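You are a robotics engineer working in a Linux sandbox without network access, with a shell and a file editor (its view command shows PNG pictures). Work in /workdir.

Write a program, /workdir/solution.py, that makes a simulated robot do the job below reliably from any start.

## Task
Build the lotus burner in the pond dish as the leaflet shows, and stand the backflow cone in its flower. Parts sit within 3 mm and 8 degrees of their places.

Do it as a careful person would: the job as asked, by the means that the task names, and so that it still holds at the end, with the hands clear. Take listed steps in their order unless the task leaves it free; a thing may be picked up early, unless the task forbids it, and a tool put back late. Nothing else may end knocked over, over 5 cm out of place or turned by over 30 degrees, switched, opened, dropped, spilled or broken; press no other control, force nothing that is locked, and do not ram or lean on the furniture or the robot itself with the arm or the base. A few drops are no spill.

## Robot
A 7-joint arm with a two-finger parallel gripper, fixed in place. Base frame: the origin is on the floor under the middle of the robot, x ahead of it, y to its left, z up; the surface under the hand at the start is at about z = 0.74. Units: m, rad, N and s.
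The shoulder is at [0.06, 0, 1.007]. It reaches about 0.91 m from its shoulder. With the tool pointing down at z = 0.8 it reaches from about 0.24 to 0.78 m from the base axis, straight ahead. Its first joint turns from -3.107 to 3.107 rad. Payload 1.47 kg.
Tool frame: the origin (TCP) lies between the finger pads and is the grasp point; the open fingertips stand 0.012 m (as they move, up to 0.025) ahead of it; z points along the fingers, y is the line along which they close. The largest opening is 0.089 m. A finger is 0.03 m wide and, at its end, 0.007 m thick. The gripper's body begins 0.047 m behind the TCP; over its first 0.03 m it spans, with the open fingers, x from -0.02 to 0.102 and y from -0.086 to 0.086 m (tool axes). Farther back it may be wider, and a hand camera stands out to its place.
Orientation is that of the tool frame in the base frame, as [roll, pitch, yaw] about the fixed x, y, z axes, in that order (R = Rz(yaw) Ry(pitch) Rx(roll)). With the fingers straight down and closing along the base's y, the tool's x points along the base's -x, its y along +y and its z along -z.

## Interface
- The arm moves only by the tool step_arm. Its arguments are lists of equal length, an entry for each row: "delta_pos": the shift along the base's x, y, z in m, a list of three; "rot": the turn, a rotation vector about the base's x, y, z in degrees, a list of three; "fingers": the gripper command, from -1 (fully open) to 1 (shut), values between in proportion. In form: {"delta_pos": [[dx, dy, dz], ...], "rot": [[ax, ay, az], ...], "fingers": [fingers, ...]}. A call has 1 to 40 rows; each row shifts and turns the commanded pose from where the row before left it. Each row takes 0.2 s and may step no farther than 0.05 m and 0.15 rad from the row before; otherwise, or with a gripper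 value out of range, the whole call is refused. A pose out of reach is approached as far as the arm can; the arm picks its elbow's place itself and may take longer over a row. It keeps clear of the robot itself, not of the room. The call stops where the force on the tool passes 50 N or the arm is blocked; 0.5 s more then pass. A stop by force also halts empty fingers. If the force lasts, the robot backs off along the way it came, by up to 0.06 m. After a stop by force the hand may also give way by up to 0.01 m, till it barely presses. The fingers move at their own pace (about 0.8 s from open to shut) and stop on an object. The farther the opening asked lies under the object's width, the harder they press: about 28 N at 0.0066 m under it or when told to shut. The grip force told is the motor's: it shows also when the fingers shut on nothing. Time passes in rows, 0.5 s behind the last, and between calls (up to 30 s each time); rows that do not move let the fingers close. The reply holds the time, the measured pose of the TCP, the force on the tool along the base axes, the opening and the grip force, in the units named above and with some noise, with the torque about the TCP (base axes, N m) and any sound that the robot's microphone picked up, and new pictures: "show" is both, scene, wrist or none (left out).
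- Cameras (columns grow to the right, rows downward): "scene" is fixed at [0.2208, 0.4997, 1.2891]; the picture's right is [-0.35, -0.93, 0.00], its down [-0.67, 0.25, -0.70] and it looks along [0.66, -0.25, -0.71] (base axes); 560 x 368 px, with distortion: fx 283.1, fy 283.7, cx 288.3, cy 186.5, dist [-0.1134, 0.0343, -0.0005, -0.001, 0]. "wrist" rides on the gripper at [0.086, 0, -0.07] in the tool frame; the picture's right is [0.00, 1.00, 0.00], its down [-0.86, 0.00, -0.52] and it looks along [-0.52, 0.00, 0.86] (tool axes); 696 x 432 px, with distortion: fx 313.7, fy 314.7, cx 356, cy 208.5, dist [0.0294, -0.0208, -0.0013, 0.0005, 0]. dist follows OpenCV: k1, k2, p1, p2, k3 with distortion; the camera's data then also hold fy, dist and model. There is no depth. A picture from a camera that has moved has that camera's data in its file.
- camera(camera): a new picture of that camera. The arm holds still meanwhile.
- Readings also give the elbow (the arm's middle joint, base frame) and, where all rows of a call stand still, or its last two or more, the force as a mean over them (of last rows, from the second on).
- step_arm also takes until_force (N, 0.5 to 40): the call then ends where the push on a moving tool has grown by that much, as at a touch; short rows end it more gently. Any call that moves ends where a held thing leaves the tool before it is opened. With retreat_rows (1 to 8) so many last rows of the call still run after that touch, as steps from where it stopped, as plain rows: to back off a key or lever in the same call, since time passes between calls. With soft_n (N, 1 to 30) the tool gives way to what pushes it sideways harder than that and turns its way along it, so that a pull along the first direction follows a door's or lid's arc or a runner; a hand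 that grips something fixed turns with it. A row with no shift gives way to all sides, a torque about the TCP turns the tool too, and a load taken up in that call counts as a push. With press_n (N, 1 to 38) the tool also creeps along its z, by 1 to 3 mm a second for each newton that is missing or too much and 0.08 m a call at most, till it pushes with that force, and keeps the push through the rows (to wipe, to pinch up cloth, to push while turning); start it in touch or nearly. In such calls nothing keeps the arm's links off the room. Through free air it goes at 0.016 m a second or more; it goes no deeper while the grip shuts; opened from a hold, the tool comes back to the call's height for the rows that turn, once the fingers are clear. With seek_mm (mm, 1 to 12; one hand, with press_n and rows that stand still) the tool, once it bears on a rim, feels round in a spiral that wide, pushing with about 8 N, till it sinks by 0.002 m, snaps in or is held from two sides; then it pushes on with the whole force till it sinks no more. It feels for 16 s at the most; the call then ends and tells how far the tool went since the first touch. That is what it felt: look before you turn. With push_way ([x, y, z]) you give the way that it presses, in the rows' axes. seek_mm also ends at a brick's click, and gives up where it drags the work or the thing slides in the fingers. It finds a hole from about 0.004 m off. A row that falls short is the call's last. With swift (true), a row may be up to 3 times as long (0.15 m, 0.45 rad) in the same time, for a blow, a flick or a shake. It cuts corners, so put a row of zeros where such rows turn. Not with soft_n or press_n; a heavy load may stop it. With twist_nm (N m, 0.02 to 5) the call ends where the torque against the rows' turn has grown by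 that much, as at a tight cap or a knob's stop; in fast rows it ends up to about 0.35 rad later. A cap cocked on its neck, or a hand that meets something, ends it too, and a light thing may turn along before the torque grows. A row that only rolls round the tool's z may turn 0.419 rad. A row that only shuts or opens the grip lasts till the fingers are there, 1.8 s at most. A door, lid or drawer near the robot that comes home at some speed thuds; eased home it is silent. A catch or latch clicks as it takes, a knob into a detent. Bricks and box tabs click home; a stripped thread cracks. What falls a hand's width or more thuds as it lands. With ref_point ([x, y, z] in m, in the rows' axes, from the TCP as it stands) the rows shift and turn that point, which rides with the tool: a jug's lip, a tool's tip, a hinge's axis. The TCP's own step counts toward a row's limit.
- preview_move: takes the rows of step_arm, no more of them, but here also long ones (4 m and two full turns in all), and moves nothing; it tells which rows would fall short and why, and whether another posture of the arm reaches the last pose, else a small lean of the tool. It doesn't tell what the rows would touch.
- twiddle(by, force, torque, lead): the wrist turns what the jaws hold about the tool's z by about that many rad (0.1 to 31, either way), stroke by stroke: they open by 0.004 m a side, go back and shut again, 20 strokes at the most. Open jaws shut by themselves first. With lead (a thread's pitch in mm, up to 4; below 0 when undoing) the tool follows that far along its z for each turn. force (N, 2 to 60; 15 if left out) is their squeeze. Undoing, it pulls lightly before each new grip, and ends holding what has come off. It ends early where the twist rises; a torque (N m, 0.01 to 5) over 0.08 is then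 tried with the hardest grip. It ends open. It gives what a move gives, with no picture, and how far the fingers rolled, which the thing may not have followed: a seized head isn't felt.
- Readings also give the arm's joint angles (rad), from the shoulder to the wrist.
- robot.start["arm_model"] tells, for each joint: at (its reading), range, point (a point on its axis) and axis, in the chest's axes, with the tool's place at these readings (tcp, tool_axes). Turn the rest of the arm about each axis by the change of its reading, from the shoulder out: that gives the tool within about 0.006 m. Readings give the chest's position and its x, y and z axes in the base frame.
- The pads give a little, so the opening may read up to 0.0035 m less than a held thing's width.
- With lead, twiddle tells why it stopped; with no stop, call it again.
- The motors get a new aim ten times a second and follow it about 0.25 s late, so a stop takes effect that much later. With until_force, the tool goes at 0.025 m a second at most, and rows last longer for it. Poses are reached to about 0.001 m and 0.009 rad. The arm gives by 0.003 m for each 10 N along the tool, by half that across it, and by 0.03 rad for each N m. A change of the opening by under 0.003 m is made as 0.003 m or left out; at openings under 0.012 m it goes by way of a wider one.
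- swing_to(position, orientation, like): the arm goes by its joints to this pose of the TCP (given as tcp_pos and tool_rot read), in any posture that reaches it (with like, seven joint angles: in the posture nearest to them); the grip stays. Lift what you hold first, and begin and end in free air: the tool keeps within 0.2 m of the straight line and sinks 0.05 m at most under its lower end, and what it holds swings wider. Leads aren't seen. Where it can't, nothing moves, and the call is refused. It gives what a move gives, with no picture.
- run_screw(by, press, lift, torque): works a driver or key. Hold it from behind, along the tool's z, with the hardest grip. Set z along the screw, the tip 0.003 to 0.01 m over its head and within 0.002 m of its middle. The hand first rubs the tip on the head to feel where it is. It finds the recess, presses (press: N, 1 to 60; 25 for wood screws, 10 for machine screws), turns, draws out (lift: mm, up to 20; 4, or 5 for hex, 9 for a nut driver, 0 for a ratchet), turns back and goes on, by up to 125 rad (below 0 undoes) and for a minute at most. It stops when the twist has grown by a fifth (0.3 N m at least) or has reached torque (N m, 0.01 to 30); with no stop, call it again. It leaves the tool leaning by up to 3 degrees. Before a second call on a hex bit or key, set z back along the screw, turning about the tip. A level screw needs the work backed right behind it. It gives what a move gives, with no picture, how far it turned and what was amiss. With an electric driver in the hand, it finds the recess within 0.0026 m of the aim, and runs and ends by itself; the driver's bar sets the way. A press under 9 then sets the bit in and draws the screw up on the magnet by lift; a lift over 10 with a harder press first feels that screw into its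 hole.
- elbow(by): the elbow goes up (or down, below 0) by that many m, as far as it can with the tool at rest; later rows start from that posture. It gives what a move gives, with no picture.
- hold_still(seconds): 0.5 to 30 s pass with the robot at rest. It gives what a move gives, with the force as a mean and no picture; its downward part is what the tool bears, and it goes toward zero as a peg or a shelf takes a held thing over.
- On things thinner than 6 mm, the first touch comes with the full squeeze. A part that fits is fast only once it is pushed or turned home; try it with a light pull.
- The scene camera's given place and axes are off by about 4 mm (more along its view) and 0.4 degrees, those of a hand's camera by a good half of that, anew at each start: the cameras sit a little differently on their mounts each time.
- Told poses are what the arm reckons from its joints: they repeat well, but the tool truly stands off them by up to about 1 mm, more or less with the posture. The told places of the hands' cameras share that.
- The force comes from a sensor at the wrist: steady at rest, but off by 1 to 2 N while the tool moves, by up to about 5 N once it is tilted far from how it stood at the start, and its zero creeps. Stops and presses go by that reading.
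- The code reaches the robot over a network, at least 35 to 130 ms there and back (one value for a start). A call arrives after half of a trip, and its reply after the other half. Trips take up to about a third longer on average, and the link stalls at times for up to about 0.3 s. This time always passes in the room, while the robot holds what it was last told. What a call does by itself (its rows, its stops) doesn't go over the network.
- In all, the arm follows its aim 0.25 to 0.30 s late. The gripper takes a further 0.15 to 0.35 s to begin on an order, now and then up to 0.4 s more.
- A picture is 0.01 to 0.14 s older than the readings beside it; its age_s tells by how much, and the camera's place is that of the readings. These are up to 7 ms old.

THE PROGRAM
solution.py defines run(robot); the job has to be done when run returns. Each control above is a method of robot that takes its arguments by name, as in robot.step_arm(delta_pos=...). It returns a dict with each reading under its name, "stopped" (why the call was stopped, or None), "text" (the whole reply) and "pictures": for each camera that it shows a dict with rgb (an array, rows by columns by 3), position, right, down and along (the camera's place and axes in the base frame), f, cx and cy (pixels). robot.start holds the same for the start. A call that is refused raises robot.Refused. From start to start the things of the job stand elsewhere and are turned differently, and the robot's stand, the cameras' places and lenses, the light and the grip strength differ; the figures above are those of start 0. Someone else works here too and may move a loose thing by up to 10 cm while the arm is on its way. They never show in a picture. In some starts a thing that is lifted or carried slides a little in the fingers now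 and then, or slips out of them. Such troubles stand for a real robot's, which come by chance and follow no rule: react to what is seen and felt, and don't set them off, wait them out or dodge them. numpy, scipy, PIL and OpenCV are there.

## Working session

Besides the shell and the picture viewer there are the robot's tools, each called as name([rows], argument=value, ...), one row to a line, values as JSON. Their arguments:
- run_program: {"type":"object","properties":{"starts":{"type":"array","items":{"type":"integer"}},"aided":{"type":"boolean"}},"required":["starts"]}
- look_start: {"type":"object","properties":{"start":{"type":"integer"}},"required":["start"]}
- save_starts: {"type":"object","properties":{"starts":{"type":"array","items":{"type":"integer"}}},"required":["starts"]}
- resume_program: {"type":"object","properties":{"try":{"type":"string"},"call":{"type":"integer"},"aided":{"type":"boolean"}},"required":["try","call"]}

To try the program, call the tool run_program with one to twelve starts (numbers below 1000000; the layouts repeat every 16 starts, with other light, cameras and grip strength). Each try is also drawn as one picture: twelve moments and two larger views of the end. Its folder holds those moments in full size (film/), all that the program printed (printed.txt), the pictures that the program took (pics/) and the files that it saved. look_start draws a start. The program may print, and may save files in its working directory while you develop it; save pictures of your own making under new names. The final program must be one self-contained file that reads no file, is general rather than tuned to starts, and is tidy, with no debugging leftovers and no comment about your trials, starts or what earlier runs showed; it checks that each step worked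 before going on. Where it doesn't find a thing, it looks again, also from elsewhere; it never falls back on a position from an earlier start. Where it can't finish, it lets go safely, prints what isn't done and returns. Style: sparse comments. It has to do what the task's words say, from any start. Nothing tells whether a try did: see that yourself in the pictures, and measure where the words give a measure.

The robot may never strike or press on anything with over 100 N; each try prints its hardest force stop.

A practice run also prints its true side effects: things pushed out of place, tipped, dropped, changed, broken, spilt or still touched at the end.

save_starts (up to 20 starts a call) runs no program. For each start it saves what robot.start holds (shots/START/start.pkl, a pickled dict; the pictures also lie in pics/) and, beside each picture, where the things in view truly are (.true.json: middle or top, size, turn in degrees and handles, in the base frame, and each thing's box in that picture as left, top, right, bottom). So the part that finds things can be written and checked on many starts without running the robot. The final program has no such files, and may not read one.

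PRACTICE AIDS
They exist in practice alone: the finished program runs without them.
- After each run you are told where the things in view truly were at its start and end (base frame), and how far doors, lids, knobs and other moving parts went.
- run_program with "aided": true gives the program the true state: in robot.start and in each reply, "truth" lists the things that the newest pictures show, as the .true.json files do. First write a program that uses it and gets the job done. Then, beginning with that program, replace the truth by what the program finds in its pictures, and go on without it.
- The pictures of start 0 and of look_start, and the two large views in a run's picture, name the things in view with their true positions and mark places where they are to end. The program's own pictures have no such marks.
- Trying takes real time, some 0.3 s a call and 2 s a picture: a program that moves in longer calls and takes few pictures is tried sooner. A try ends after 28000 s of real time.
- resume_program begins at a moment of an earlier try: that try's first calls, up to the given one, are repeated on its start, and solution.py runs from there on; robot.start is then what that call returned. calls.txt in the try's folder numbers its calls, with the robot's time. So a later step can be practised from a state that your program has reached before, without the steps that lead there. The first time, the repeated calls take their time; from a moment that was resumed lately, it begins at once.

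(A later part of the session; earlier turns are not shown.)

View /workdir/tmp/a.png

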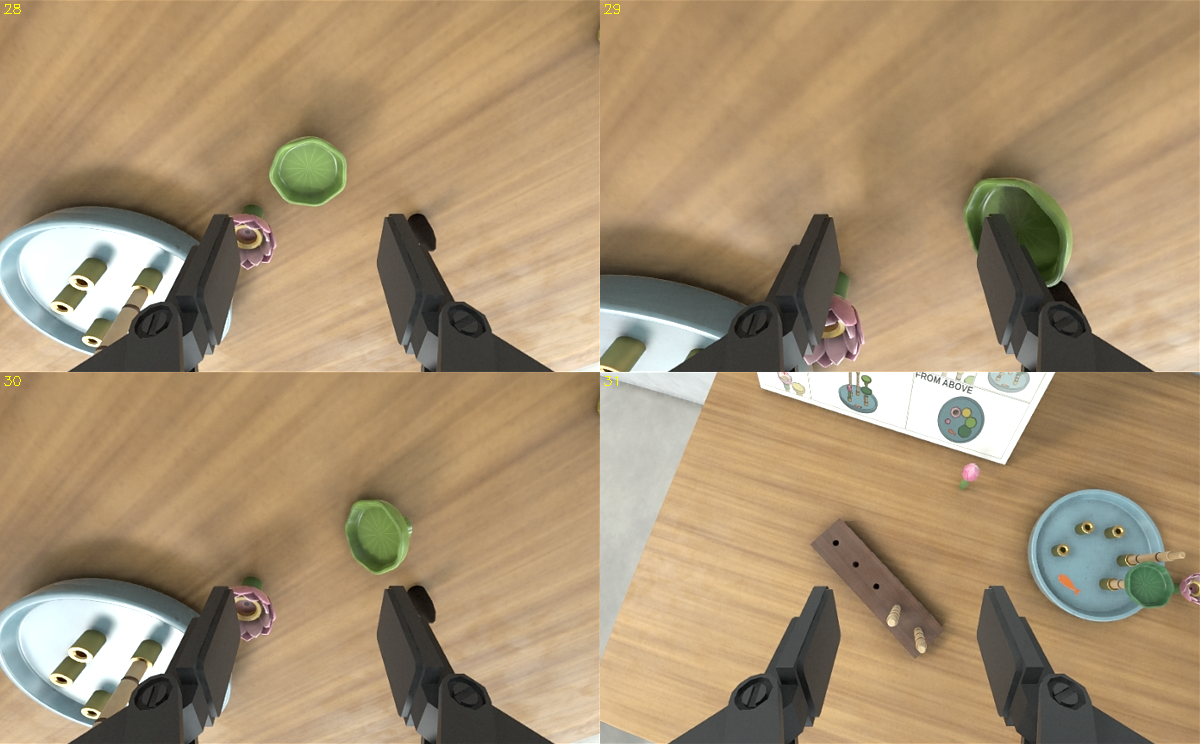

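```bash
cd /workdir && wc -l src/*.py && cat build.sh && cat src/a_geom.py src/b_see.py
```

```text
  103 src/a_geom.py
  261 src/b_see.py
  167 src/c_things.py
  157 src/d_find.py
  107 src/e_arm.py
  165 src/f_plan.py
  344 src/g_job.py
 1304 total
#!/bin/bash
# ./build.sh [dev]
cd /workdir; cat src/[a-z]_*.py > solution.py; [ "$1" = dev ] && cat devhooks.py >> solution.py; python3 -c "import solution" && wc -l solution.py
"""Build the lotus burner in the pond dish and stand the backflow cone in its flower."""
from dataclasses import dataclass, field
from itertools import islice, permutations, product

import cv2
import numpy as np
from scipy.spatial.transform import Rotation

UP = np.array([0.0, 0.0, 1.0])
FLIP = np.diag([1.0, -1.0, -1.0])
MM = 0.001
TABLE = 0.74
SHOULDER = np.array([0.06, 0.0, 1.007])
FULL_OPEN = 0.089


# Geometry

def norm(v):
    return np.linalg.norm(v, axis=-1)


def unit(v):
    return v / np.maximum(norm(v)[..., None], 1e-12)


def wrap(a):
    return (a + np.pi) % (2 * np.pi) - np.pi


def turn(vector):
    return Rotation.from_rotvec(vector).as_matrix()


def turn_between(a, b):
    return Rotation.from_matrix(b @ np.swapaxes(a, -1, -2)).as_rotvec()


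def angle_between(a, b):
    return np.arccos(np.clip(a @ b, -1, 1))


def swing_between(a, b):
    """The smallest turn that takes one direction to another."""
    side = np.cross(a, b)
    if norm(side) < 1e-9:
        side = np.cross(a, [0.6, 0.8, 0.1])
    return turn(unit(side) * angle_between(a, b))


def azimuth(p):
    return np.arctan2(p[..., 1] - SHOULDER[1], p[..., 0] - SHOULDER[0])


def hand_frame(yaw, lean):
    """Fingers down, the camera on the side of yaw, the fingertips leaning that way."""
    return turn(np.multiply.outer(yaw, UP)) @ turn(np.multiply.outer(lean, [0, -1, 0])) @ FLIP


def ring(radius, z, n=32):
    a = np.arange(n) * 2 * np.pi / n
    return np.c_[radius * np.cos(a), radius * np.sin(a), z + np.zeros(n)]


def box(xs, ys, zs):
    return np.array(list(product(xs, ys, zs)), float)


@dataclass
class Pose:
    """A frame. That of a part lies in the middle of its foot, with z along its axis."""
    pos: np.ndarray
    rot: np.ndarray = field(default_factory=lambda: np.eye(3))

    @property
    def axis(self):
        return self.rot[:, 2]

    @property
    def tilt(self):
        return angle_between(self.axis, UP)

    def at(self, height):
        return self.pos + self.axis * height

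    def place(self, points):
        return np.asarray(points, float) @ self.rot.T + self.pos

    def inverse(self):
        return Pose(-self.rot.T @ self.pos, self.rot.T)

    def shifted(self, shift):
        return Pose(self.pos + shift, self.rot)

    def turned(self, rot, pivot):
        return Pose(pivot + rot @ (self.pos - pivot), rot @ self.rot)

    def __matmul__(self, other):
        return Pose(self.place(other.pos), self.rot @ other.rot)


def standing(xy, yaw=0.0, z=TABLE):
    return Pose(np.array([xy[0], xy[1], z]), turn(UP * yaw))


# Pictures

# Hue, saturation and value of each material, in a picture that is balanced on the table's wood.
COLOURS = {
    "wood": (24, 33, 0.30, 0.75, 0.35, 3), "bamboo": (31.3, 50, 0.20, 0.56, 0.28, 3),
    "rack": (4, 25, 0.14, 0.60, 0.18, 0.95), "glaze": (135, 225, 0.06, 1, 0.25, 3),
    "brass": (30, 100, 0.22, 1.1, 0.08, 3), "fish": (4, 22, 0.30, 1.1, 0.6, 3),
    "dark green": (102, 150, 0.14, 1, 0.12, 3), "green": (65, 100, 0.22, 1, 0.15, 3),
    "yellow": (41, 60, 0.28, 1, 0.22, 3), "stalk": (50, 130, 0.24, 1, 0.10, 1.3),
    "pink": (-45, 14, 0.16, 0.8, 0.22, 3), "gold": (26, 50, 0.36, 1, 0.28, 3),
    "black": (-100, 280, -1, 2, -1, 0.30), "paper": (-100, 280, -1, 0.17, 0.95, 3),
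    "dark rim": (48, 165, 0.04, 1, 0.10, 3), "green rim": (44, 125, 0.10, 1, 0.12, 3), "yellow rim": (36, 65, 0.18, 1, 0.18, 3),
    "dot": (-100, 280, -1, 2, -1, 0.45), "hand": (-100, 280, -1, 0.33, -1, 0.55),
}
WOOD = np.array([1.0, 0.74, 0.49], np.float32)
OPPONENT = np.array([[0.25, 0.35, 0.15], [1.3, -1.3, 0.0], [0.0, 1.0, -1.0]], np.float32)


@dataclass
class Piece:
    """A convex piece of a thing. It is solid, an inlay or a hole in a solid, or a dark node round it."""
    colour: str
    points: np.ndarray
    role: str = "solid"
    weight: float = 1.0


class View:
    def __init__(self, picture, mount=None):
        self.camera = Pose(np.array(picture["position"]), np.array([picture[k] for k in ("right", "down", "along")]).T)
        if mount is not None:
            self.camera = self.camera @ mount
        self.focal = np.array([picture["f"], picture.get("fy", picture["f"])])
        self.centre = np.array([picture["cx"], picture["cy"]])
        self.dist = np.array(picture.get("dist", np.zeros(5)), float)
        rgb = cv2.GaussianBlur(np.asarray(picture["rgb"], np.float32) / 255, (0, 0), 0.7)
        self.size = np.array(rgb.shape[1::-1])
        balanced = rgb * (WOOD / self.wood_colour(rgb))
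        self.hsv = cv2.cvtColor(balanced, cv2.COLOR_RGB2HSV)
        self.hsv[..., 0] = (self.hsv[..., 0] + 90) % 360 - 90
        self.tones = balanced @ OPPONENT.T
        self.maps = {}
        self.covers = {}

    @staticmethod
    def wood_colour(rgb):
        pixels = rgb[::6, ::6].reshape(-1, 3) + 0.01
        ratios = np.log(pixels[:, ::2] / pixels[:, 1:2])
        middle = np.array([0.3, -0.41])
        for width in (0.16, 0.09, 0.06):
            like = (norm((ratios - middle) * [1, 0.6]) < width) & (pixels[:, 1] > 0.15)
            if like.sum() < 30:
                return WOOD * 0.53
            middle = np.median(ratios[like], 0)
        return np.median(pixels[like] - 0.01, 0).astype(np.float32)

    def likeness(self, colour):
        if colour not in self.maps:
            low, high = np.array(COLOURS[colour], np.float32).reshape(3, 2).T
            soft = np.array([3 if colour in ("wood", "bamboo") else 6, 0.08, 0.12], np.float32)
            grade = np.clip(np.minimum(self.hsv - low, high - self.hsv) / soft + 0.5, 0, 1)
            self.maps[colour] = grade[..., 0] * grade[..., 1] * grade[..., 2]
        return self.maps[colour]

    def project(self, points):
        local = (points - self.camera.pos) @ self.camera.rot
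        flat = local[..., :2] / np.maximum(local[..., 2:], 0.005)
        x, y = np.moveaxis(flat, -1, 0)
        k1, k2, p1, p2, _ = self.dist
        r2 = x * x + y * y
        capped = np.minimum(r2, 2.0)
        skew = np.stack([2 * p1 * x * y + p2 * (r2 + 2 * x * x), p1 * (r2 + 2 * y * y) + 2 * p2 * x * y], -1)
        bent = flat * (1 + k1 * capped + k2 * capped ** 2)[..., None] + skew * (r2 < 2)[..., None]
        return bent * self.focal + self.centre

    def on_level(self, px, z):
        matrix = np.array([[self.focal[0], 0, self.centre[0]], [0, self.focal[1], self.centre[1]], [0, 0, 1]])
        flat = cv2.undistortPoints(np.asarray(px, float).reshape(-1, 1, 2), matrix, self.dist)[:, 0]
        rays = np.c_[flat, np.ones(len(flat))] @ self.camera.rot.T
        return self.camera.pos + rays * ((z - self.camera.pos[2]) / np.minimum(rays[:, 2], -0.02))[:, None]

    def inside(self, px, margin=3):
        return ((px >= margin) & (px <= self.size - 1 - margin)).all(-1)

    def range_to(self, points):
        return norm(points - self.camera.pos)

    def hull(self, points):
        px = self.project(points)
        order = cv2.convexHull(px.astype(np.float32), returnPoints=False)[:, 0]
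        return px[order], order

    def cover(self, name, pieces, pose):
        """Notes what a thing hides in this picture."""
        self.covers[name] = []
        for piece in pieces:
            points = pose.place(piece.points)
            ahead = (points - self.camera.pos) @ self.camera.axis > 0.02
            if piece.role == "solid" and ahead.sum() > 2:
                outline = np.round(self.hull(points[ahead])[0]).astype(np.int32)
                self.covers[name].append((outline, self.range_to(points).min(), points[:, 2].max()))

    def free_range(self, ignore=()):
        """For each pixel, how far the camera sees at least before a known thing is in the way."""
        x, y = np.meshgrid(*[(np.arange(n) - c).astype(np.float32) / f for n, c, f in zip(self.size, self.centre, self.focal)])
        up = self.camera.rot[2].astype(np.float32)
        descent = np.maximum(-(x * up[0] + y * up[1] + up[2]) / np.sqrt(x * x + y * y + 1), 1e-3)
        ranges = np.full(self.size[::-1], 9.0, np.float32)
        for outline, nearest, top in (hull for name, hulls in self.covers.items() if name not in ignore for hull in hulls):
            low, high = np.clip([outline.min(0), outline.max(0) + 1], 0, self.size)
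            if (high > low).all():
                patch = np.s_[low[1]:high[1], low[0]:high[0]]
                hidden = cv2.fillConvexPoly(np.zeros(ranges[patch].shape, np.uint8), (outline - low).astype(np.int32), 1)
                reach = np.maximum(nearest, (self.camera.pos[2] - top) / descent[patch])
                np.minimum(ranges[patch], reach, out=ranges[patch], where=hidden > 0, casting="unsafe")
        return cv2.erode(ranges, np.ones((5, 5), np.uint8))

    def evidence(self, px, normals, colour):
        """The contrast across an outline at these pixels, and how well it fits the colour within."""
        if colour == "node":
            left, middle, right = (sample(self.hsv, px + t * normals)[..., 2] for t in (-2, 0, 2))
            contrast = (left + right - 2 * middle) / (left + right + 0.1)
            dip = np.maximum(np.minimum(left, right) - middle, 0) / (left + right + 0.1)
            return contrast, dip / (dip + 0.04)
        contrast = norm(sample(self.tones, px + normals) - sample(self.tones, px - normals))
        within, without = (sample(self.likeness(colour), px + t * normals) for t in (-2, 2))
        return contrast, contrast / (contrast + 0.035) * (0.08 + 0.92 * within * (1 - 0.75 * without))


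def sample(image, px):
    px = np.atleast_3d(px).astype(np.float32) if px.ndim == 3 else px[None].astype(np.float32)
    return cv2.remap(image, px, None, cv2.INTER_LINEAR, borderMode=cv2.BORDER_REPLICATE)


def within_polygon(polygon, px, margin):
    edges = unit(np.roll(polygon, -1, 0) - polygon)
    offsets = px[:, None] - polygon
    return (offsets[..., 0] * edges[:, 1] - offsets[..., 1] * edges[:, 0]).max(1) < margin


@dataclass
class Outline:
    """Points on the visible outline of a piece, in the thing's frame, with their normals in the picture."""
    view: View
    piece: Piece
    points: np.ndarray
    normals: np.ndarray
    weight: float


def outlines(view, pieces, pose, ranges, floor):
    placed = [pose.place(piece.points) for piece in pieces]
    hulls = [view.hull(points) for points in placed]
    distances = [view.range_to(points.mean(0)) for points in placed]
    found = []
    for i, (piece, (polygon, order)) in enumerate(zip(pieces, hulls)):
        edges = np.roll(polygon, -1, 0) - polygon
        marks = np.r_[0, np.cumsum(norm(edges))]
        if piece.weight == 0 or marks[-1] < 8:
            continue
        count = int(np.clip(marks[-1] / 3, 12, 110))
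        steps = np.interp((np.arange(count) + 0.5) / count * marks[-1], marks, np.arange(len(marks)))
        k, share = steps.astype(int), steps[:, None] % 1
        points = piece.points[order[k]] * (1 - share) + piece.points[np.roll(order, -1)[k]] * share
        normals = unit(edges[k][:, ::-1] * [1, -1]) * (-1 if piece.role == "hole" else 1)
        world = pose.place(points)
        px = view.project(world)
        keep = view.inside(px) & (world[:, 2] > floor) & (sample(ranges, px)[0] > view.range_to(world))
        if piece.role == "node":
            keep &= (unit(world - placed[i].mean(0)) * unit(view.camera.pos - world)).sum(1) > 0.1
        elif piece.role != "solid":
            keep &= unit(view.camera.pos - world) @ pose.axis > 0.4
        for j, other in enumerate(pieces):
            in_front = distances[j] < distances[i] or (other.colour == piece.colour and piece.role == "solid")
            if j != i and other.role == "solid" and in_front and piece.role in ("solid", "node") and other.colour != "glaze":
                if piece.role == "solid" or other.points[:, 2].min() > piece.points[0, 2]:
                    keep &= ~within_polygon(hulls[j][0], px, 0.5)
        if keep.any():
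            found.append(Outline(view, piece, points[keep], normals[keep], piece.weight * min(1.0, marks[-1] / 3 / count)))
    return found


def freedoms(shifts=(), turns=()):
    """The ways a pose may be off, each of one standard deviation, as rows of shift and turn."""
    return np.array([np.r_[v, 0, 0, 0] for v in shifts] + [np.r_[0, 0, 0, w] for w in turns])


@dataclass
class Fit:
    pose: Pose
    support: float = 0.0
    seen: float = 0.0
    spread: np.ndarray = None
    pivot: np.ndarray = None

    def good(self, support=0.4, seen=12):
        return self.support >= support and self.seen >= seen

    def doubt(self, point):
        """The standard deviation of a point of the thing."""
        return np.sqrt(((self.spread[:, :3] + np.cross(self.spread[:, 3:], point - self.pivot)) ** 2).sum())


def fit(views, pieces, guess, free, pivot=None, ignore=(), floor=0.0, tries=600):
    """Moves a thing's model within its freedoms until its outline lies on the edges in the pictures."""
    pivot = guess.pos if pivot is None else pivot
    ranges = [view.free_range(ignore) for view in views]
    rng = np.random.default_rng(0)

    def posed(p):
        twist = p @ free
        return guess.turned(turn(twist[3:]), pivot).shifted(twist[:3])

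    def linearised(p):
        poses = [posed(p + step) for step in np.r_[np.zeros((1, len(p))), 0.01 * np.eye(len(p))]]
        for view, depth in zip(views, ranges):
            for line in outlines(view, pieces, poses[0], depth, floor):
                px = view.project(np.array([pose.place(line.points) for pose in poses]))
                yield line, px[0], (px[1:] - px[0]) / 0.01

    def search(p):
        lines, centres = list(linearised(p)), np.zeros((1, len(p)))
        for width in (1.2, 0.45, 0.2):
            trials = np.r_[centres, centres[rng.integers(len(centres), size=tries)] + width * rng.normal(size=(tries, len(p)))]
            scores = -0.4 * ((p + trials) ** 2).sum(1)
            for line, px, slopes in lines:
                moved = px[::2] + np.tensordot(trials, slopes[:, ::2], 1)
                scores += line.weight * line.view.evidence(moved, line.normals[::2], line.piece.colour)[1].sum(1)
            centres = trials[np.argsort(-scores)[:6]]
        return p + centres[0]

    def refine(p, widths):
        along = np.arange(-7, 7.1, 0.5)[:, None]
        rows = []
        for line, px, slopes in linearised(p):
            contrast, strength = line.view.evidence(px + along[..., None] * line.normals, line.normals, line.piece.colour)
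            before, here, after = contrast[:-2], contrast[1:-1], contrast[2:]
            offsets = along[1:-1] + 0.25 * np.clip((after - before) / np.maximum(2 * here - before - after, 1e-6), -1, 1)
            peaks = strength[1:-1] * ((here >= before) & (here > after))
            rows.append((offsets.T, peaks.T, (slopes * line.normals).sum(2).T, np.full(len(px), line.weight)))
        if not rows:
            return p, Fit(posed(p), spread=free, pivot=pivot)
        offsets, peaks, slopes, weights = map(np.concatenate, zip(*rows))
        step = np.zeros(len(p))
        for width in widths:
            pull = peaks ** 2 * np.exp(-0.5 * ((offsets - (slopes @ step)[:, None]) / width) ** 2)
            pull *= (weights / (pull.sum(1) + 0.08))[:, None] / (0.5 + width ** 2)
            normal = slopes.T @ (slopes * pull.sum(1)[:, None]) + np.eye(len(p))
            step = np.linalg.solve(normal, slopes.T @ (pull * offsets).sum(1) - p)
        backing = (peaks * np.exp(-0.5 * ((offsets - (slopes @ step)[:, None]) / 1.2) ** 2)).max(1)
        spread = np.linalg.cholesky(np.linalg.inv(normal)).T @ free
        return p + step, Fit(posed(p + step), backing @ weights / weights.sum(), weights.sum(), spread, pivot + (p + step) @ free[:, :3])

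    p = np.zeros(len(free))
    if tries:
        p = search(p)
    for widths in ((3, 3, 2, 2, 1.5), (2, 1.5, 1.2, 1), (1.2, 1, 1, 1)):
        p, result = refine(p, widths)
    return result
```

```bash
cd /workdir && cat src/c_things.py src/d_find.py
```

```text
# The things of the job. Their measures are in mm, from the middle of the foot.

SOCKETS = np.array([[30, -36, 0], [43, 7, 0], [13, 40, 0], [-30, 29, 0], [-52, -16, 0]]) * MM
SOCKET_TOP = 34 * MM
DISH_FLOOR = 16 * MM
DISH_RADIUS = 98 * MM
PIN = 14 * MM
RACK_HOLES = np.outer(np.arange(-2, 3), [45, 0, 0]) * MM
RACK_TOP = 20 * MM


def lathe(profile, n=32):
    return np.vstack([ring(r, z, n) for r, z in profile]) * MM


def balls_of(points, radius):
    return np.c_[points, np.full(len(points), radius)] * MM


def lattice(xs, ys, zs, spacing):
    return box(*[np.linspace(low, high, 1 + int(np.ceil((high - low) / spacing))) for low, high in (xs, ys, zs)])


@dataclass
class Thing:
    """Pieces to recognise it by, and balls (x, y, z, radius) to keep clear of."""
    pieces: list
    balls: np.ndarray


class Part(Thing):
    """A turned part. Pad spots are where its grip point may lie on the pads: across, and back from the tip."""

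    def __init__(self, pieces, profile, colour, grip_height, grip_width, pad_spots, lobes=0, sinks=PIN, push=8):
        self.profile = np.array(profile, float) * MM
        self.radius, self.height = self.profile.max(0)
        self.colour, self.lobes, self.sinks, self.push = colour, lobes, sinks, push
        self.grip_height, self.grip_width, self.pad_spots = grip_height * MM, grip_width * MM, np.array(pad_spots) * MM
        radii, heights = np.array(profile, float).T
        balls = []
        for z in np.linspace(0, heights[-1], int(heights[-1] / 4)):
            r = np.interp(z, heights, radii)
            balls.append(balls_of(ring(r - 1, z - 1, int(r)), 1) if r > 8 else balls_of([[0, 0, np.clip(z, r, heights[-1] - r)]], r))
        super().__init__(pieces, np.vstack(balls))


def stem(length):
    low, high = [(3.4, 0), (4, 1.5), (4, 14)], [(4, length - 14), (4, length - 1.5), (3.4, length)]
    shaft = [(6, 14), (6, length - 14)]
    pieces = [Piece("bamboo", lathe(profile)) for profile in (low, shaft, high)]
    pieces += [Piece("node", lathe([(6.1, z)]), "node", 2) for z in np.arange(29.4, length - 14, 30)]
    return Part(pieces, low + shaft + high, "bamboo", length - 22, 12, [(0, 10), (6, 8), (-6, 8), (7, 4), (-7, 2), (7, 1)])


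def leaf(radius, colour, edge):
    rim = radius * (1 + 0.029 * np.sin(7 * np.arange(56) * 2 * np.pi / 56))
    blade = lathe([(0.9 * radius, 19.8), (rim, 28.4), (rim - 0.35, 29.1)], 56)
    pieces = [Piece(edge, lathe([(8.7, 0), (8.7, 17)])), Piece(edge, blade)]
    profile = [(9, 0), (9, 17), (radius - 2.5, 19), (radius + 1, 29)]
    return Part(pieces, profile, colour, 27, 2 * radius + 1.2, [(0, 10)], lobes=7, push=5)


def flower():
    outer = np.array([(16, -7, 23.8), (16, 7, 23.8), (17.5, 0, 23.8), (20.8, -6.8, 30.7), (20.8, 6.8, 30.7), (22.7, 0, 37.2)])
    inner = np.array([(13, -6, 24), (13, 6, 24), (17.4, -4.9, 33.1), (17.4, 4.9, 33.1), (19.6, 0, 37.1)])
    pieces = [Piece("stalk", lathe([(8.8, 0), (8.8, 17)])), Piece("pink", lathe([(12, 18), (17.6, 22.7), (17, 30)]), weight=0.6),
              Piece("gold", lathe([(11.6, 28)]), "inlay"), Piece("dot", lathe([(1.8, 22.2)]), "inlay", 2)]
    pieces += [Piece("pink", (inner if k % 2 else outer) @ turn(UP * (0.06 + k * np.pi / 8)).T * MM, weight=0.6) for k in range(16)]
    return Part(pieces, [(9, 0), (9, 17), (18, 22), (21.5, 31), (21.5, 36.5)], "pink", 31, 41.8, [(0, 10)], lobes=8, push=5)


def bud():
    pin, stalk = [(3.5, 0), (4, 1.5), (4, 14)], [(5.3, 14), (5.3, 49)]
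    head = [(4.6, 49), (10, 54), (11.7, 62), (9.3, 71), (0.7, 81)]
    pieces = [Piece("stalk", lathe(pin)), Piece("stalk", lathe(stalk)), Piece("pink", lathe(head))]
    return Part(pieces, pin + stalk + head, "pink", 63, 21.3, [(0, 12), (0, 7)], push=4)


def cone():
    profile = [(7.1, 0), (7.55, 15.8), (5.15, 27.4), (1.4, 34)]
    return Part([Piece("black", lathe(profile))], profile, "black", 20.5, 13, [(3, 2), (8, 2), (-3, 2), (-8, 2)], sinks=6 * MM, push=4)


def dish():
    pieces = [Piece("glaze", lathe([(97.6, 26.7), (90.5, 11.3)], 96), weight=0.3),
              Piece("fish", ((ring(1, 0) * [14, 6.4, 0]) @ turn(UP * -0.38).T + [-24.4, -54.2, 16.8]) * MM, weight=0.4)]
    balls = [balls_of(ring(94, 24, 90), 4)] + [balls_of(ring(r, 10, int(r * 0.7)), 6) for r in range(5, 90, 10)]
    for socket in SOCKETS:
        pieces += [Piece("brass", lathe([(8.8, 16), (8.8, 34)]) + socket), Piece("black", lathe([(4.2, 32.5)]) + socket, "inlay")]
        balls.append(balls_of(ring(7, 32, 8) + socket / MM, 2))
    return Thing(pieces, np.vstack(balls))


def rack():
    pieces = [Piece("rack", box((-115, 115), (-30, 30), (0, 20)) * MM, weight=0.5)]
    pieces += [Piece("black", lathe([(4.3, 20)]) + hole, "inlay") for hole in RACK_HOLES]
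    return Thing(pieces, balls_of(lattice((-112, 112), (-27, 27), (17, 17), 8), 3))


def leaflet():
    back = turn([-np.pi / 6, 0, 0])
    sheet = lattice((-210, 210), (8, 8), (0, 300), 18) @ back.T
    prop = np.vstack([lattice((x, x), (0, 170), (0, 250), 20) for x in (-205, 205)])
    prop = prop[prop[:, 1] > prop[:, 2] * 0.58]
    return Thing([Piece("paper", box((-210, 210), (0,), (3, 300)) @ back.T * MM)], balls_of(np.vstack([sheet, prop]), 14))


def open_fingers():
    rim = [(15.2, 9.2), (12, 10.6), (-11, 10.6), (-13.8, 8.9), (-13.8, -24), (15.2, -24)]
    shapes = [(np.array([(x, y, z) for y in (44.35, 46.4) for x, z in rim]), 1), (box((0, 14.2), (46.4, 52.9), (-24, 11.8)), 1),
              (box((0, 8.4), (46.4, 58.2), (-24, -0.2)), 1), (box((-25, 22), (41, 75), (-50, -20)), 0)]
    return [Piece("hand", points * [MM, side * MM, MM], weight=weight) for side in (1, -1) for points, weight in shapes]


PARTS = {"short stem": stem(58), "medium stem": stem(88), "long stem": stem(118), "extra long stem": stem(148),
         "large leaf": leaf(28, "dark green", "dark rim"), "medium leaf": leaf(24, "green", "green rim"),
         "small leaf": leaf(20, "yellow", "yellow rim"), "flower": flower(), "bud": bud(), "cone": cone()}
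THINGS = {"leaflet": leaflet(), "dish": dish(), "rack": rack(), **PARTS}
STEMS = [name for name in PARTS if "stem" in name]

# The leaflet's steps in their order: each part, and the socket or the part that takes it.
STEPS = {"short stem": 0, "large leaf": "short stem", "medium stem": 1, "medium leaf": "medium stem",
         "long stem": 2, "small leaf": "long stem", "extra long stem": 3, "flower": "extra long stem",
         "bud": 4, "cone": "flower"}


def seat_on(host, pose):
    """The place of a part on a socket of the dish, or on another part, with that host at this pose."""
    if host in PARTS:
        return Pose(pose.at(22 * MM if host == "flower" else PARTS[host].height - PIN), pose.rot)
    return Pose(pose.place(SOCKETS[host] + UP * (SOCKET_TOP - PIN)), pose.rot)


def place_of(name, dish_pose):
    host = STEPS[name]
    return seat_on(host, place_of(host, dish_pose) if host in PARTS else dish_pose)


def stack_of(name):
    """The parts that stand on one socket with this one, from the lowest up."""
    while STEPS[name] in PARTS:
        name = STEPS[name]
    stack = [name]
    for part, host in STEPS.items():
        stack += [part] * (host == stack[-1])
    return stack


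def fingertip(opening):
    """How far the fingertips stand ahead of the TCP."""
    return np.sqrt(0.055 ** 2 - (opening / 2 - 0.009) ** 2) - 0.0297


def hand_boxes(opening):
    """Half of the hand, that with y over 0, as boxes in the tool frame: each axis from low to high."""
    w, tip = opening / 2 / MM, fingertip(opening) / MM
    return np.array([
        [(-16, 16), (w, w + 8), (tip - 40, tip)], [(-10, 10), (w, w + 14), (tip - 40, tip - 12)],
        [(-16, 16), (w, w + 30), (tip - 52, tip - 40)], [(-14, 14), (w, w + 50), (tip - 90, tip - 52)],
        [(-26, 26), (-53, 53), (-85, -46)], [(-38, 38), (-55, 55), (-190, -85)], [(-50, 50), (-50, 50), (-300, -190)],
        [(-59, -30), (-18, 18), (-127, -85)], [(72, 113), (-18, 18), (-103, -66)], [(30, 80), (-8, 8), (-135, -85)]]) * MM


def finger_pieces(opening):
    return [Piece("hand", box(*spans) * [1, side, 1]) for spans in hand_boxes(opening)[:4] for side in (1, -1)]


# Finding things

CELL = 2 * MM
GRID = np.stack(np.meshgrid(np.arange(0.22, 1.05, CELL), np.arange(-0.62, 0.82, CELL)), -1)
LEVEL = np.eye(3)[:2]


def plan_view(views, colour, z, ignore=()):
    """The likeness to a colour on a level, seen from above and averaged over the views that show each spot."""
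    points = np.dstack([GRID, np.full(GRID.shape[:2], z)])
    total, count = np.zeros((2, *GRID.shape[:2]), np.float32)
    for view in views:
        px = view.project(points)
        shown = view.inside(px) & (sample(view.free_range(ignore), px) > view.range_to(points))
        total += shown * sample(view.likeness(colour), px)
        count += shown
    return total / np.maximum(count, 1)


def disc_mean(image, radius):
    n = int(radius / CELL)
    kernel = (np.hypot(*np.mgrid[-n:n + 1, -n:n + 1]) <= radius / CELL).astype(np.float32)
    return cv2.filter2D(image, -1, kernel / kernel.sum(), borderType=cv2.BORDER_CONSTANT)


def peaks_of(score, least, apart, count=3):
    score = score.copy()
    for _ in range(count):
        at = np.unravel_index(score.argmax(), score.shape)
        if score[at] < least:
            return
        yield GRID[at]
        score[norm(GRID - GRID[at]) < apart] = 0


def best_of(fits):
    return max(fits, key=lambda found: found.support * min(1, found.seen / 30), default=None)


def calibrate(pictures, tool):
    """The error of the camera's mount, from where the open fingers appear. The tool's pose is that of the last picture."""
    views = [View(picture) for picture in pictures]
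    camera = tool.inverse() @ views[-1].camera
    for view in views:
        view.camera = camera
    found = fit(views, open_fingers(), Pose(np.zeros(3)), freedoms(np.eye(3) * 0.002, np.eye(3) * 0.003), camera.pos, floor=-1)
    return camera.inverse() @ found.pose.inverse() @ camera if found.good(0.35, 100) else None


def fit_flat(views, name, guess, shift, twist, tries=600):
    return fit(views, THINGS[name].pieces, guess, freedoms(LEVEL * shift, [UP * twist]), ignore=[name], tries=tries)


def find_leaflet(views):
    paper, wood = (plan_view(views, colour, TABLE + 0.003, ["leaflet"]) for colour in ("paper", "wood"))
    across, ahead = np.meshgrid(*[np.arange(-120, 121) * CELL] * 2)
    best = (0.0, None)
    for yaw in np.radians(np.arange(-150, -29, 4)):
        x, y = across * np.cos(yaw) + ahead * np.sin(yaw), ahead * np.cos(yaw) - across * np.sin(yaw)
        behind, before = (((np.abs(x) < 0.21) & (side * y > 0) & (side * y < 0.02)).astype(np.float32) for side in (1, -1))
        beyond = ((np.abs(x) > 0.21) & (np.abs(x) < 0.235) & (np.abs(y) < 0.02)).astype(np.float32)
        score = (np.minimum(cv2.filter2D(paper, -1, behind), cv2.filter2D(1 - paper, -1, before))
                 + cv2.filter2D(wood - paper, -1, beyond) * 0.5) / behind.sum()
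        if score.max() > best[0]:
            best = score.max(), standing(GRID.reshape(-1, 2)[score.argmax()], yaw)
    if best[0] > 0.2:
        return fit_flat(views, "leaflet", best[1], 0.008, 0.04)


def find_dish(views):
    glaze = plan_view(views, "glaze", TABLE + 0.022, ["dish"])
    fits = []
    for xy in peaks_of(disc_mean(glaze, DISH_RADIUS), 0.15, 0.12, 2):
        rim = fit(views, THINGS["dish"].pieces[:1], standing(xy), freedoms(LEVEL * 0.012), ignore=["dish"]).pose
        yaws = np.radians(np.arange(0, 360, 3))
        marks = [("brass", SOCKETS + UP * SOCKET_TOP, 6 * MM), ("fish", np.array([[-24, -54, 17]]) * MM, 4 * MM)]
        score = np.zeros(len(yaws))
        for view, (colour, centres, radius) in product(views, marks):
            points = (centres[:, None] + ring(radius, 0, 8)).reshape(-1, 3) @ turn(np.outer(yaws, UP)).transpose(0, 2, 1) + rim.pos
            px = view.project(points)
            shown = view.inside(px) & (sample(view.free_range(["dish"]), px) > view.range_to(points))
            score += (shown * sample(view.likeness(colour), px)).sum(1) * (2 if colour == "fish" else 1)
        fits.append(fit_flat(views, "dish", standing(rim.pos, yaws[score.argmax()]), 0.003, 0.05))
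    return best_of(fits)


def find_rack(views):
    wood = plan_view(views, "rack", TABLE + RACK_TOP - 0.004, ["rack", *STEMS])
    fits = []
    for xy in peaks_of(disc_mean(wood, 0.03), 0.4, 0.15, 2):
        spots = GRID[(disc_mean(wood, 0.008) > 0.5) & (norm(GRID - xy) < 0.24)].astype(np.float32)
        for _ in range(2):
            centre = spots.mean(0)
            way = np.linalg.eigh(np.cov((spots - centre).T))[1][:, 1]
            spots = spots[np.abs((spots - centre) @ [-way[1], way[0]]) < 0.045]
        for end, side in zip(np.percentile(spots @ way, [0.5, 99.5]), (1, -1)):
            middle = centre + way * (end + side * 0.113 - centre @ way)
            fits.append(fit_flat(views, "rack", standing(middle, np.arctan2(way[1], way[0])), 0.005, 0.05))
    return best_of(fits)


def fit_planted(views, name, seat, tries=300, play=1.2 * MM):
    """A stem with its pin in a hole of the rack."""
    free = freedoms([*LEVEL * play, UP * 0.3 * MM], LEVEL * 0.006)
    return fit(views, PARTS[name].pieces, seat, free, seat.at(PIN), [name], seat.pos[2] + PIN + 0.5 * MM, tries)


def fit_built(views, name, guess, socket):
    """A part of the burner: its stem may lean a little in the socket."""
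    part = PARTS[name]
    free = freedoms(np.eye(3) * 0.7 * MM, [*LEVEL * 0.025] + [guess.axis * 2.0 / max(part.lobes, 1)] * bool(part.lobes))
    floor = guess.pos[2] + (15 * MM if name == "cone" else 0 if part.lobes else PIN + 0.5 * MM)
    return fit(views, part.pieces, guess, free, guess.pos - guess.axis * (guess.pos - socket)[2], [name, STEPS[name]], floor, 500)


def rack_seats(rack_pose):
    return [standing(hole, z=TABLE + RACK_TOP - PIN) for hole in rack_pose.place(RACK_HOLES)]


def find_stems(views, rack_pose, names):
    """Which stem stands in which hole: the choice that explains the most of the outlines."""
    fits = [[fit_planted(views, name, seat, 0) for seat in rack_seats(rack_pose)] for name in names]
    gains = np.array([[(found.support - 0.25) * found.seen for found in row] for row in fits])
    holes = max(permutations(range(len(RACK_HOLES)), len(names)), key=lambda holes: gains[range(len(names)), holes].sum())
    return {name: row[hole] for name, row, hole in zip(names, fits, holes)}


def fit_standing(views, name, guess, shift=2 * MM, tries=300):
    part = PARTS[name]
    free = freedoms([*LEVEL * shift, UP * 0.3 * MM], [UP * 2.0 / part.lobes] if part.lobes else [])
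    return fit(views, part.pieces, guess, free, ignore=[name], tries=tries)


def find_standing(views, name):
    part = PARTS[name]
    likeness = plan_view(views, part.colour, TABLE + part.grip_height - 0.003, [name])
    score = disc_mean(likeness, part.radius) - 0.6 * disc_mean(likeness, part.radius * 2)
    fits = [fit_standing(views, name, standing(xy), 4 * MM) for xy in peaks_of(score, 0.12, 0.03, 4)]
    return best_of(fits)


def fit_held(view, name, tool, held, floor=0.0):
    """Where a part lies in the hand; between the pads it can slide and tip, but hardly go sideways."""
    part, (x, y, z) = PARTS[name], tool.rot.T
    guess = tool @ held
    turns = [y * 0.09, np.cross(y, guess.axis) * (0.015 if name in STEMS else 0.06)] + [guess.axis * 0.15] * bool(part.lobes)
    free = freedoms([x * 2.5 * MM, z * 2.5 * MM, y * 0.7 * MM], turns)
    steady = free * np.r_[0.1, 0.1, 0.6, [0.1] * len(turns)][:, None]
    ignore = [name] if name == "cone" else [name, "hand"]
    kept, slid = (fit([view], part.pieces, guess, ways, guess.at(part.grip_height), ignore, floor, tries)
                  for ways, tries in ((steady, 0), (free, 900)))
    if angle_between(slid.pose.axis, guess.axis) > 0.08 or slid.support < 0.3:
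        slid = best_of([slid, fit([view], part.pieces, slid.pose, free * 1.3, slid.pose.at(part.grip_height), ignore, floor, 1500)])
    gain = slid.support - kept.support
    return slid if gain > 0.06 or (gain > 0.01 and norm(slid.pose.pos - kept.pose.pos) > 1.2 * MM) else kept
```

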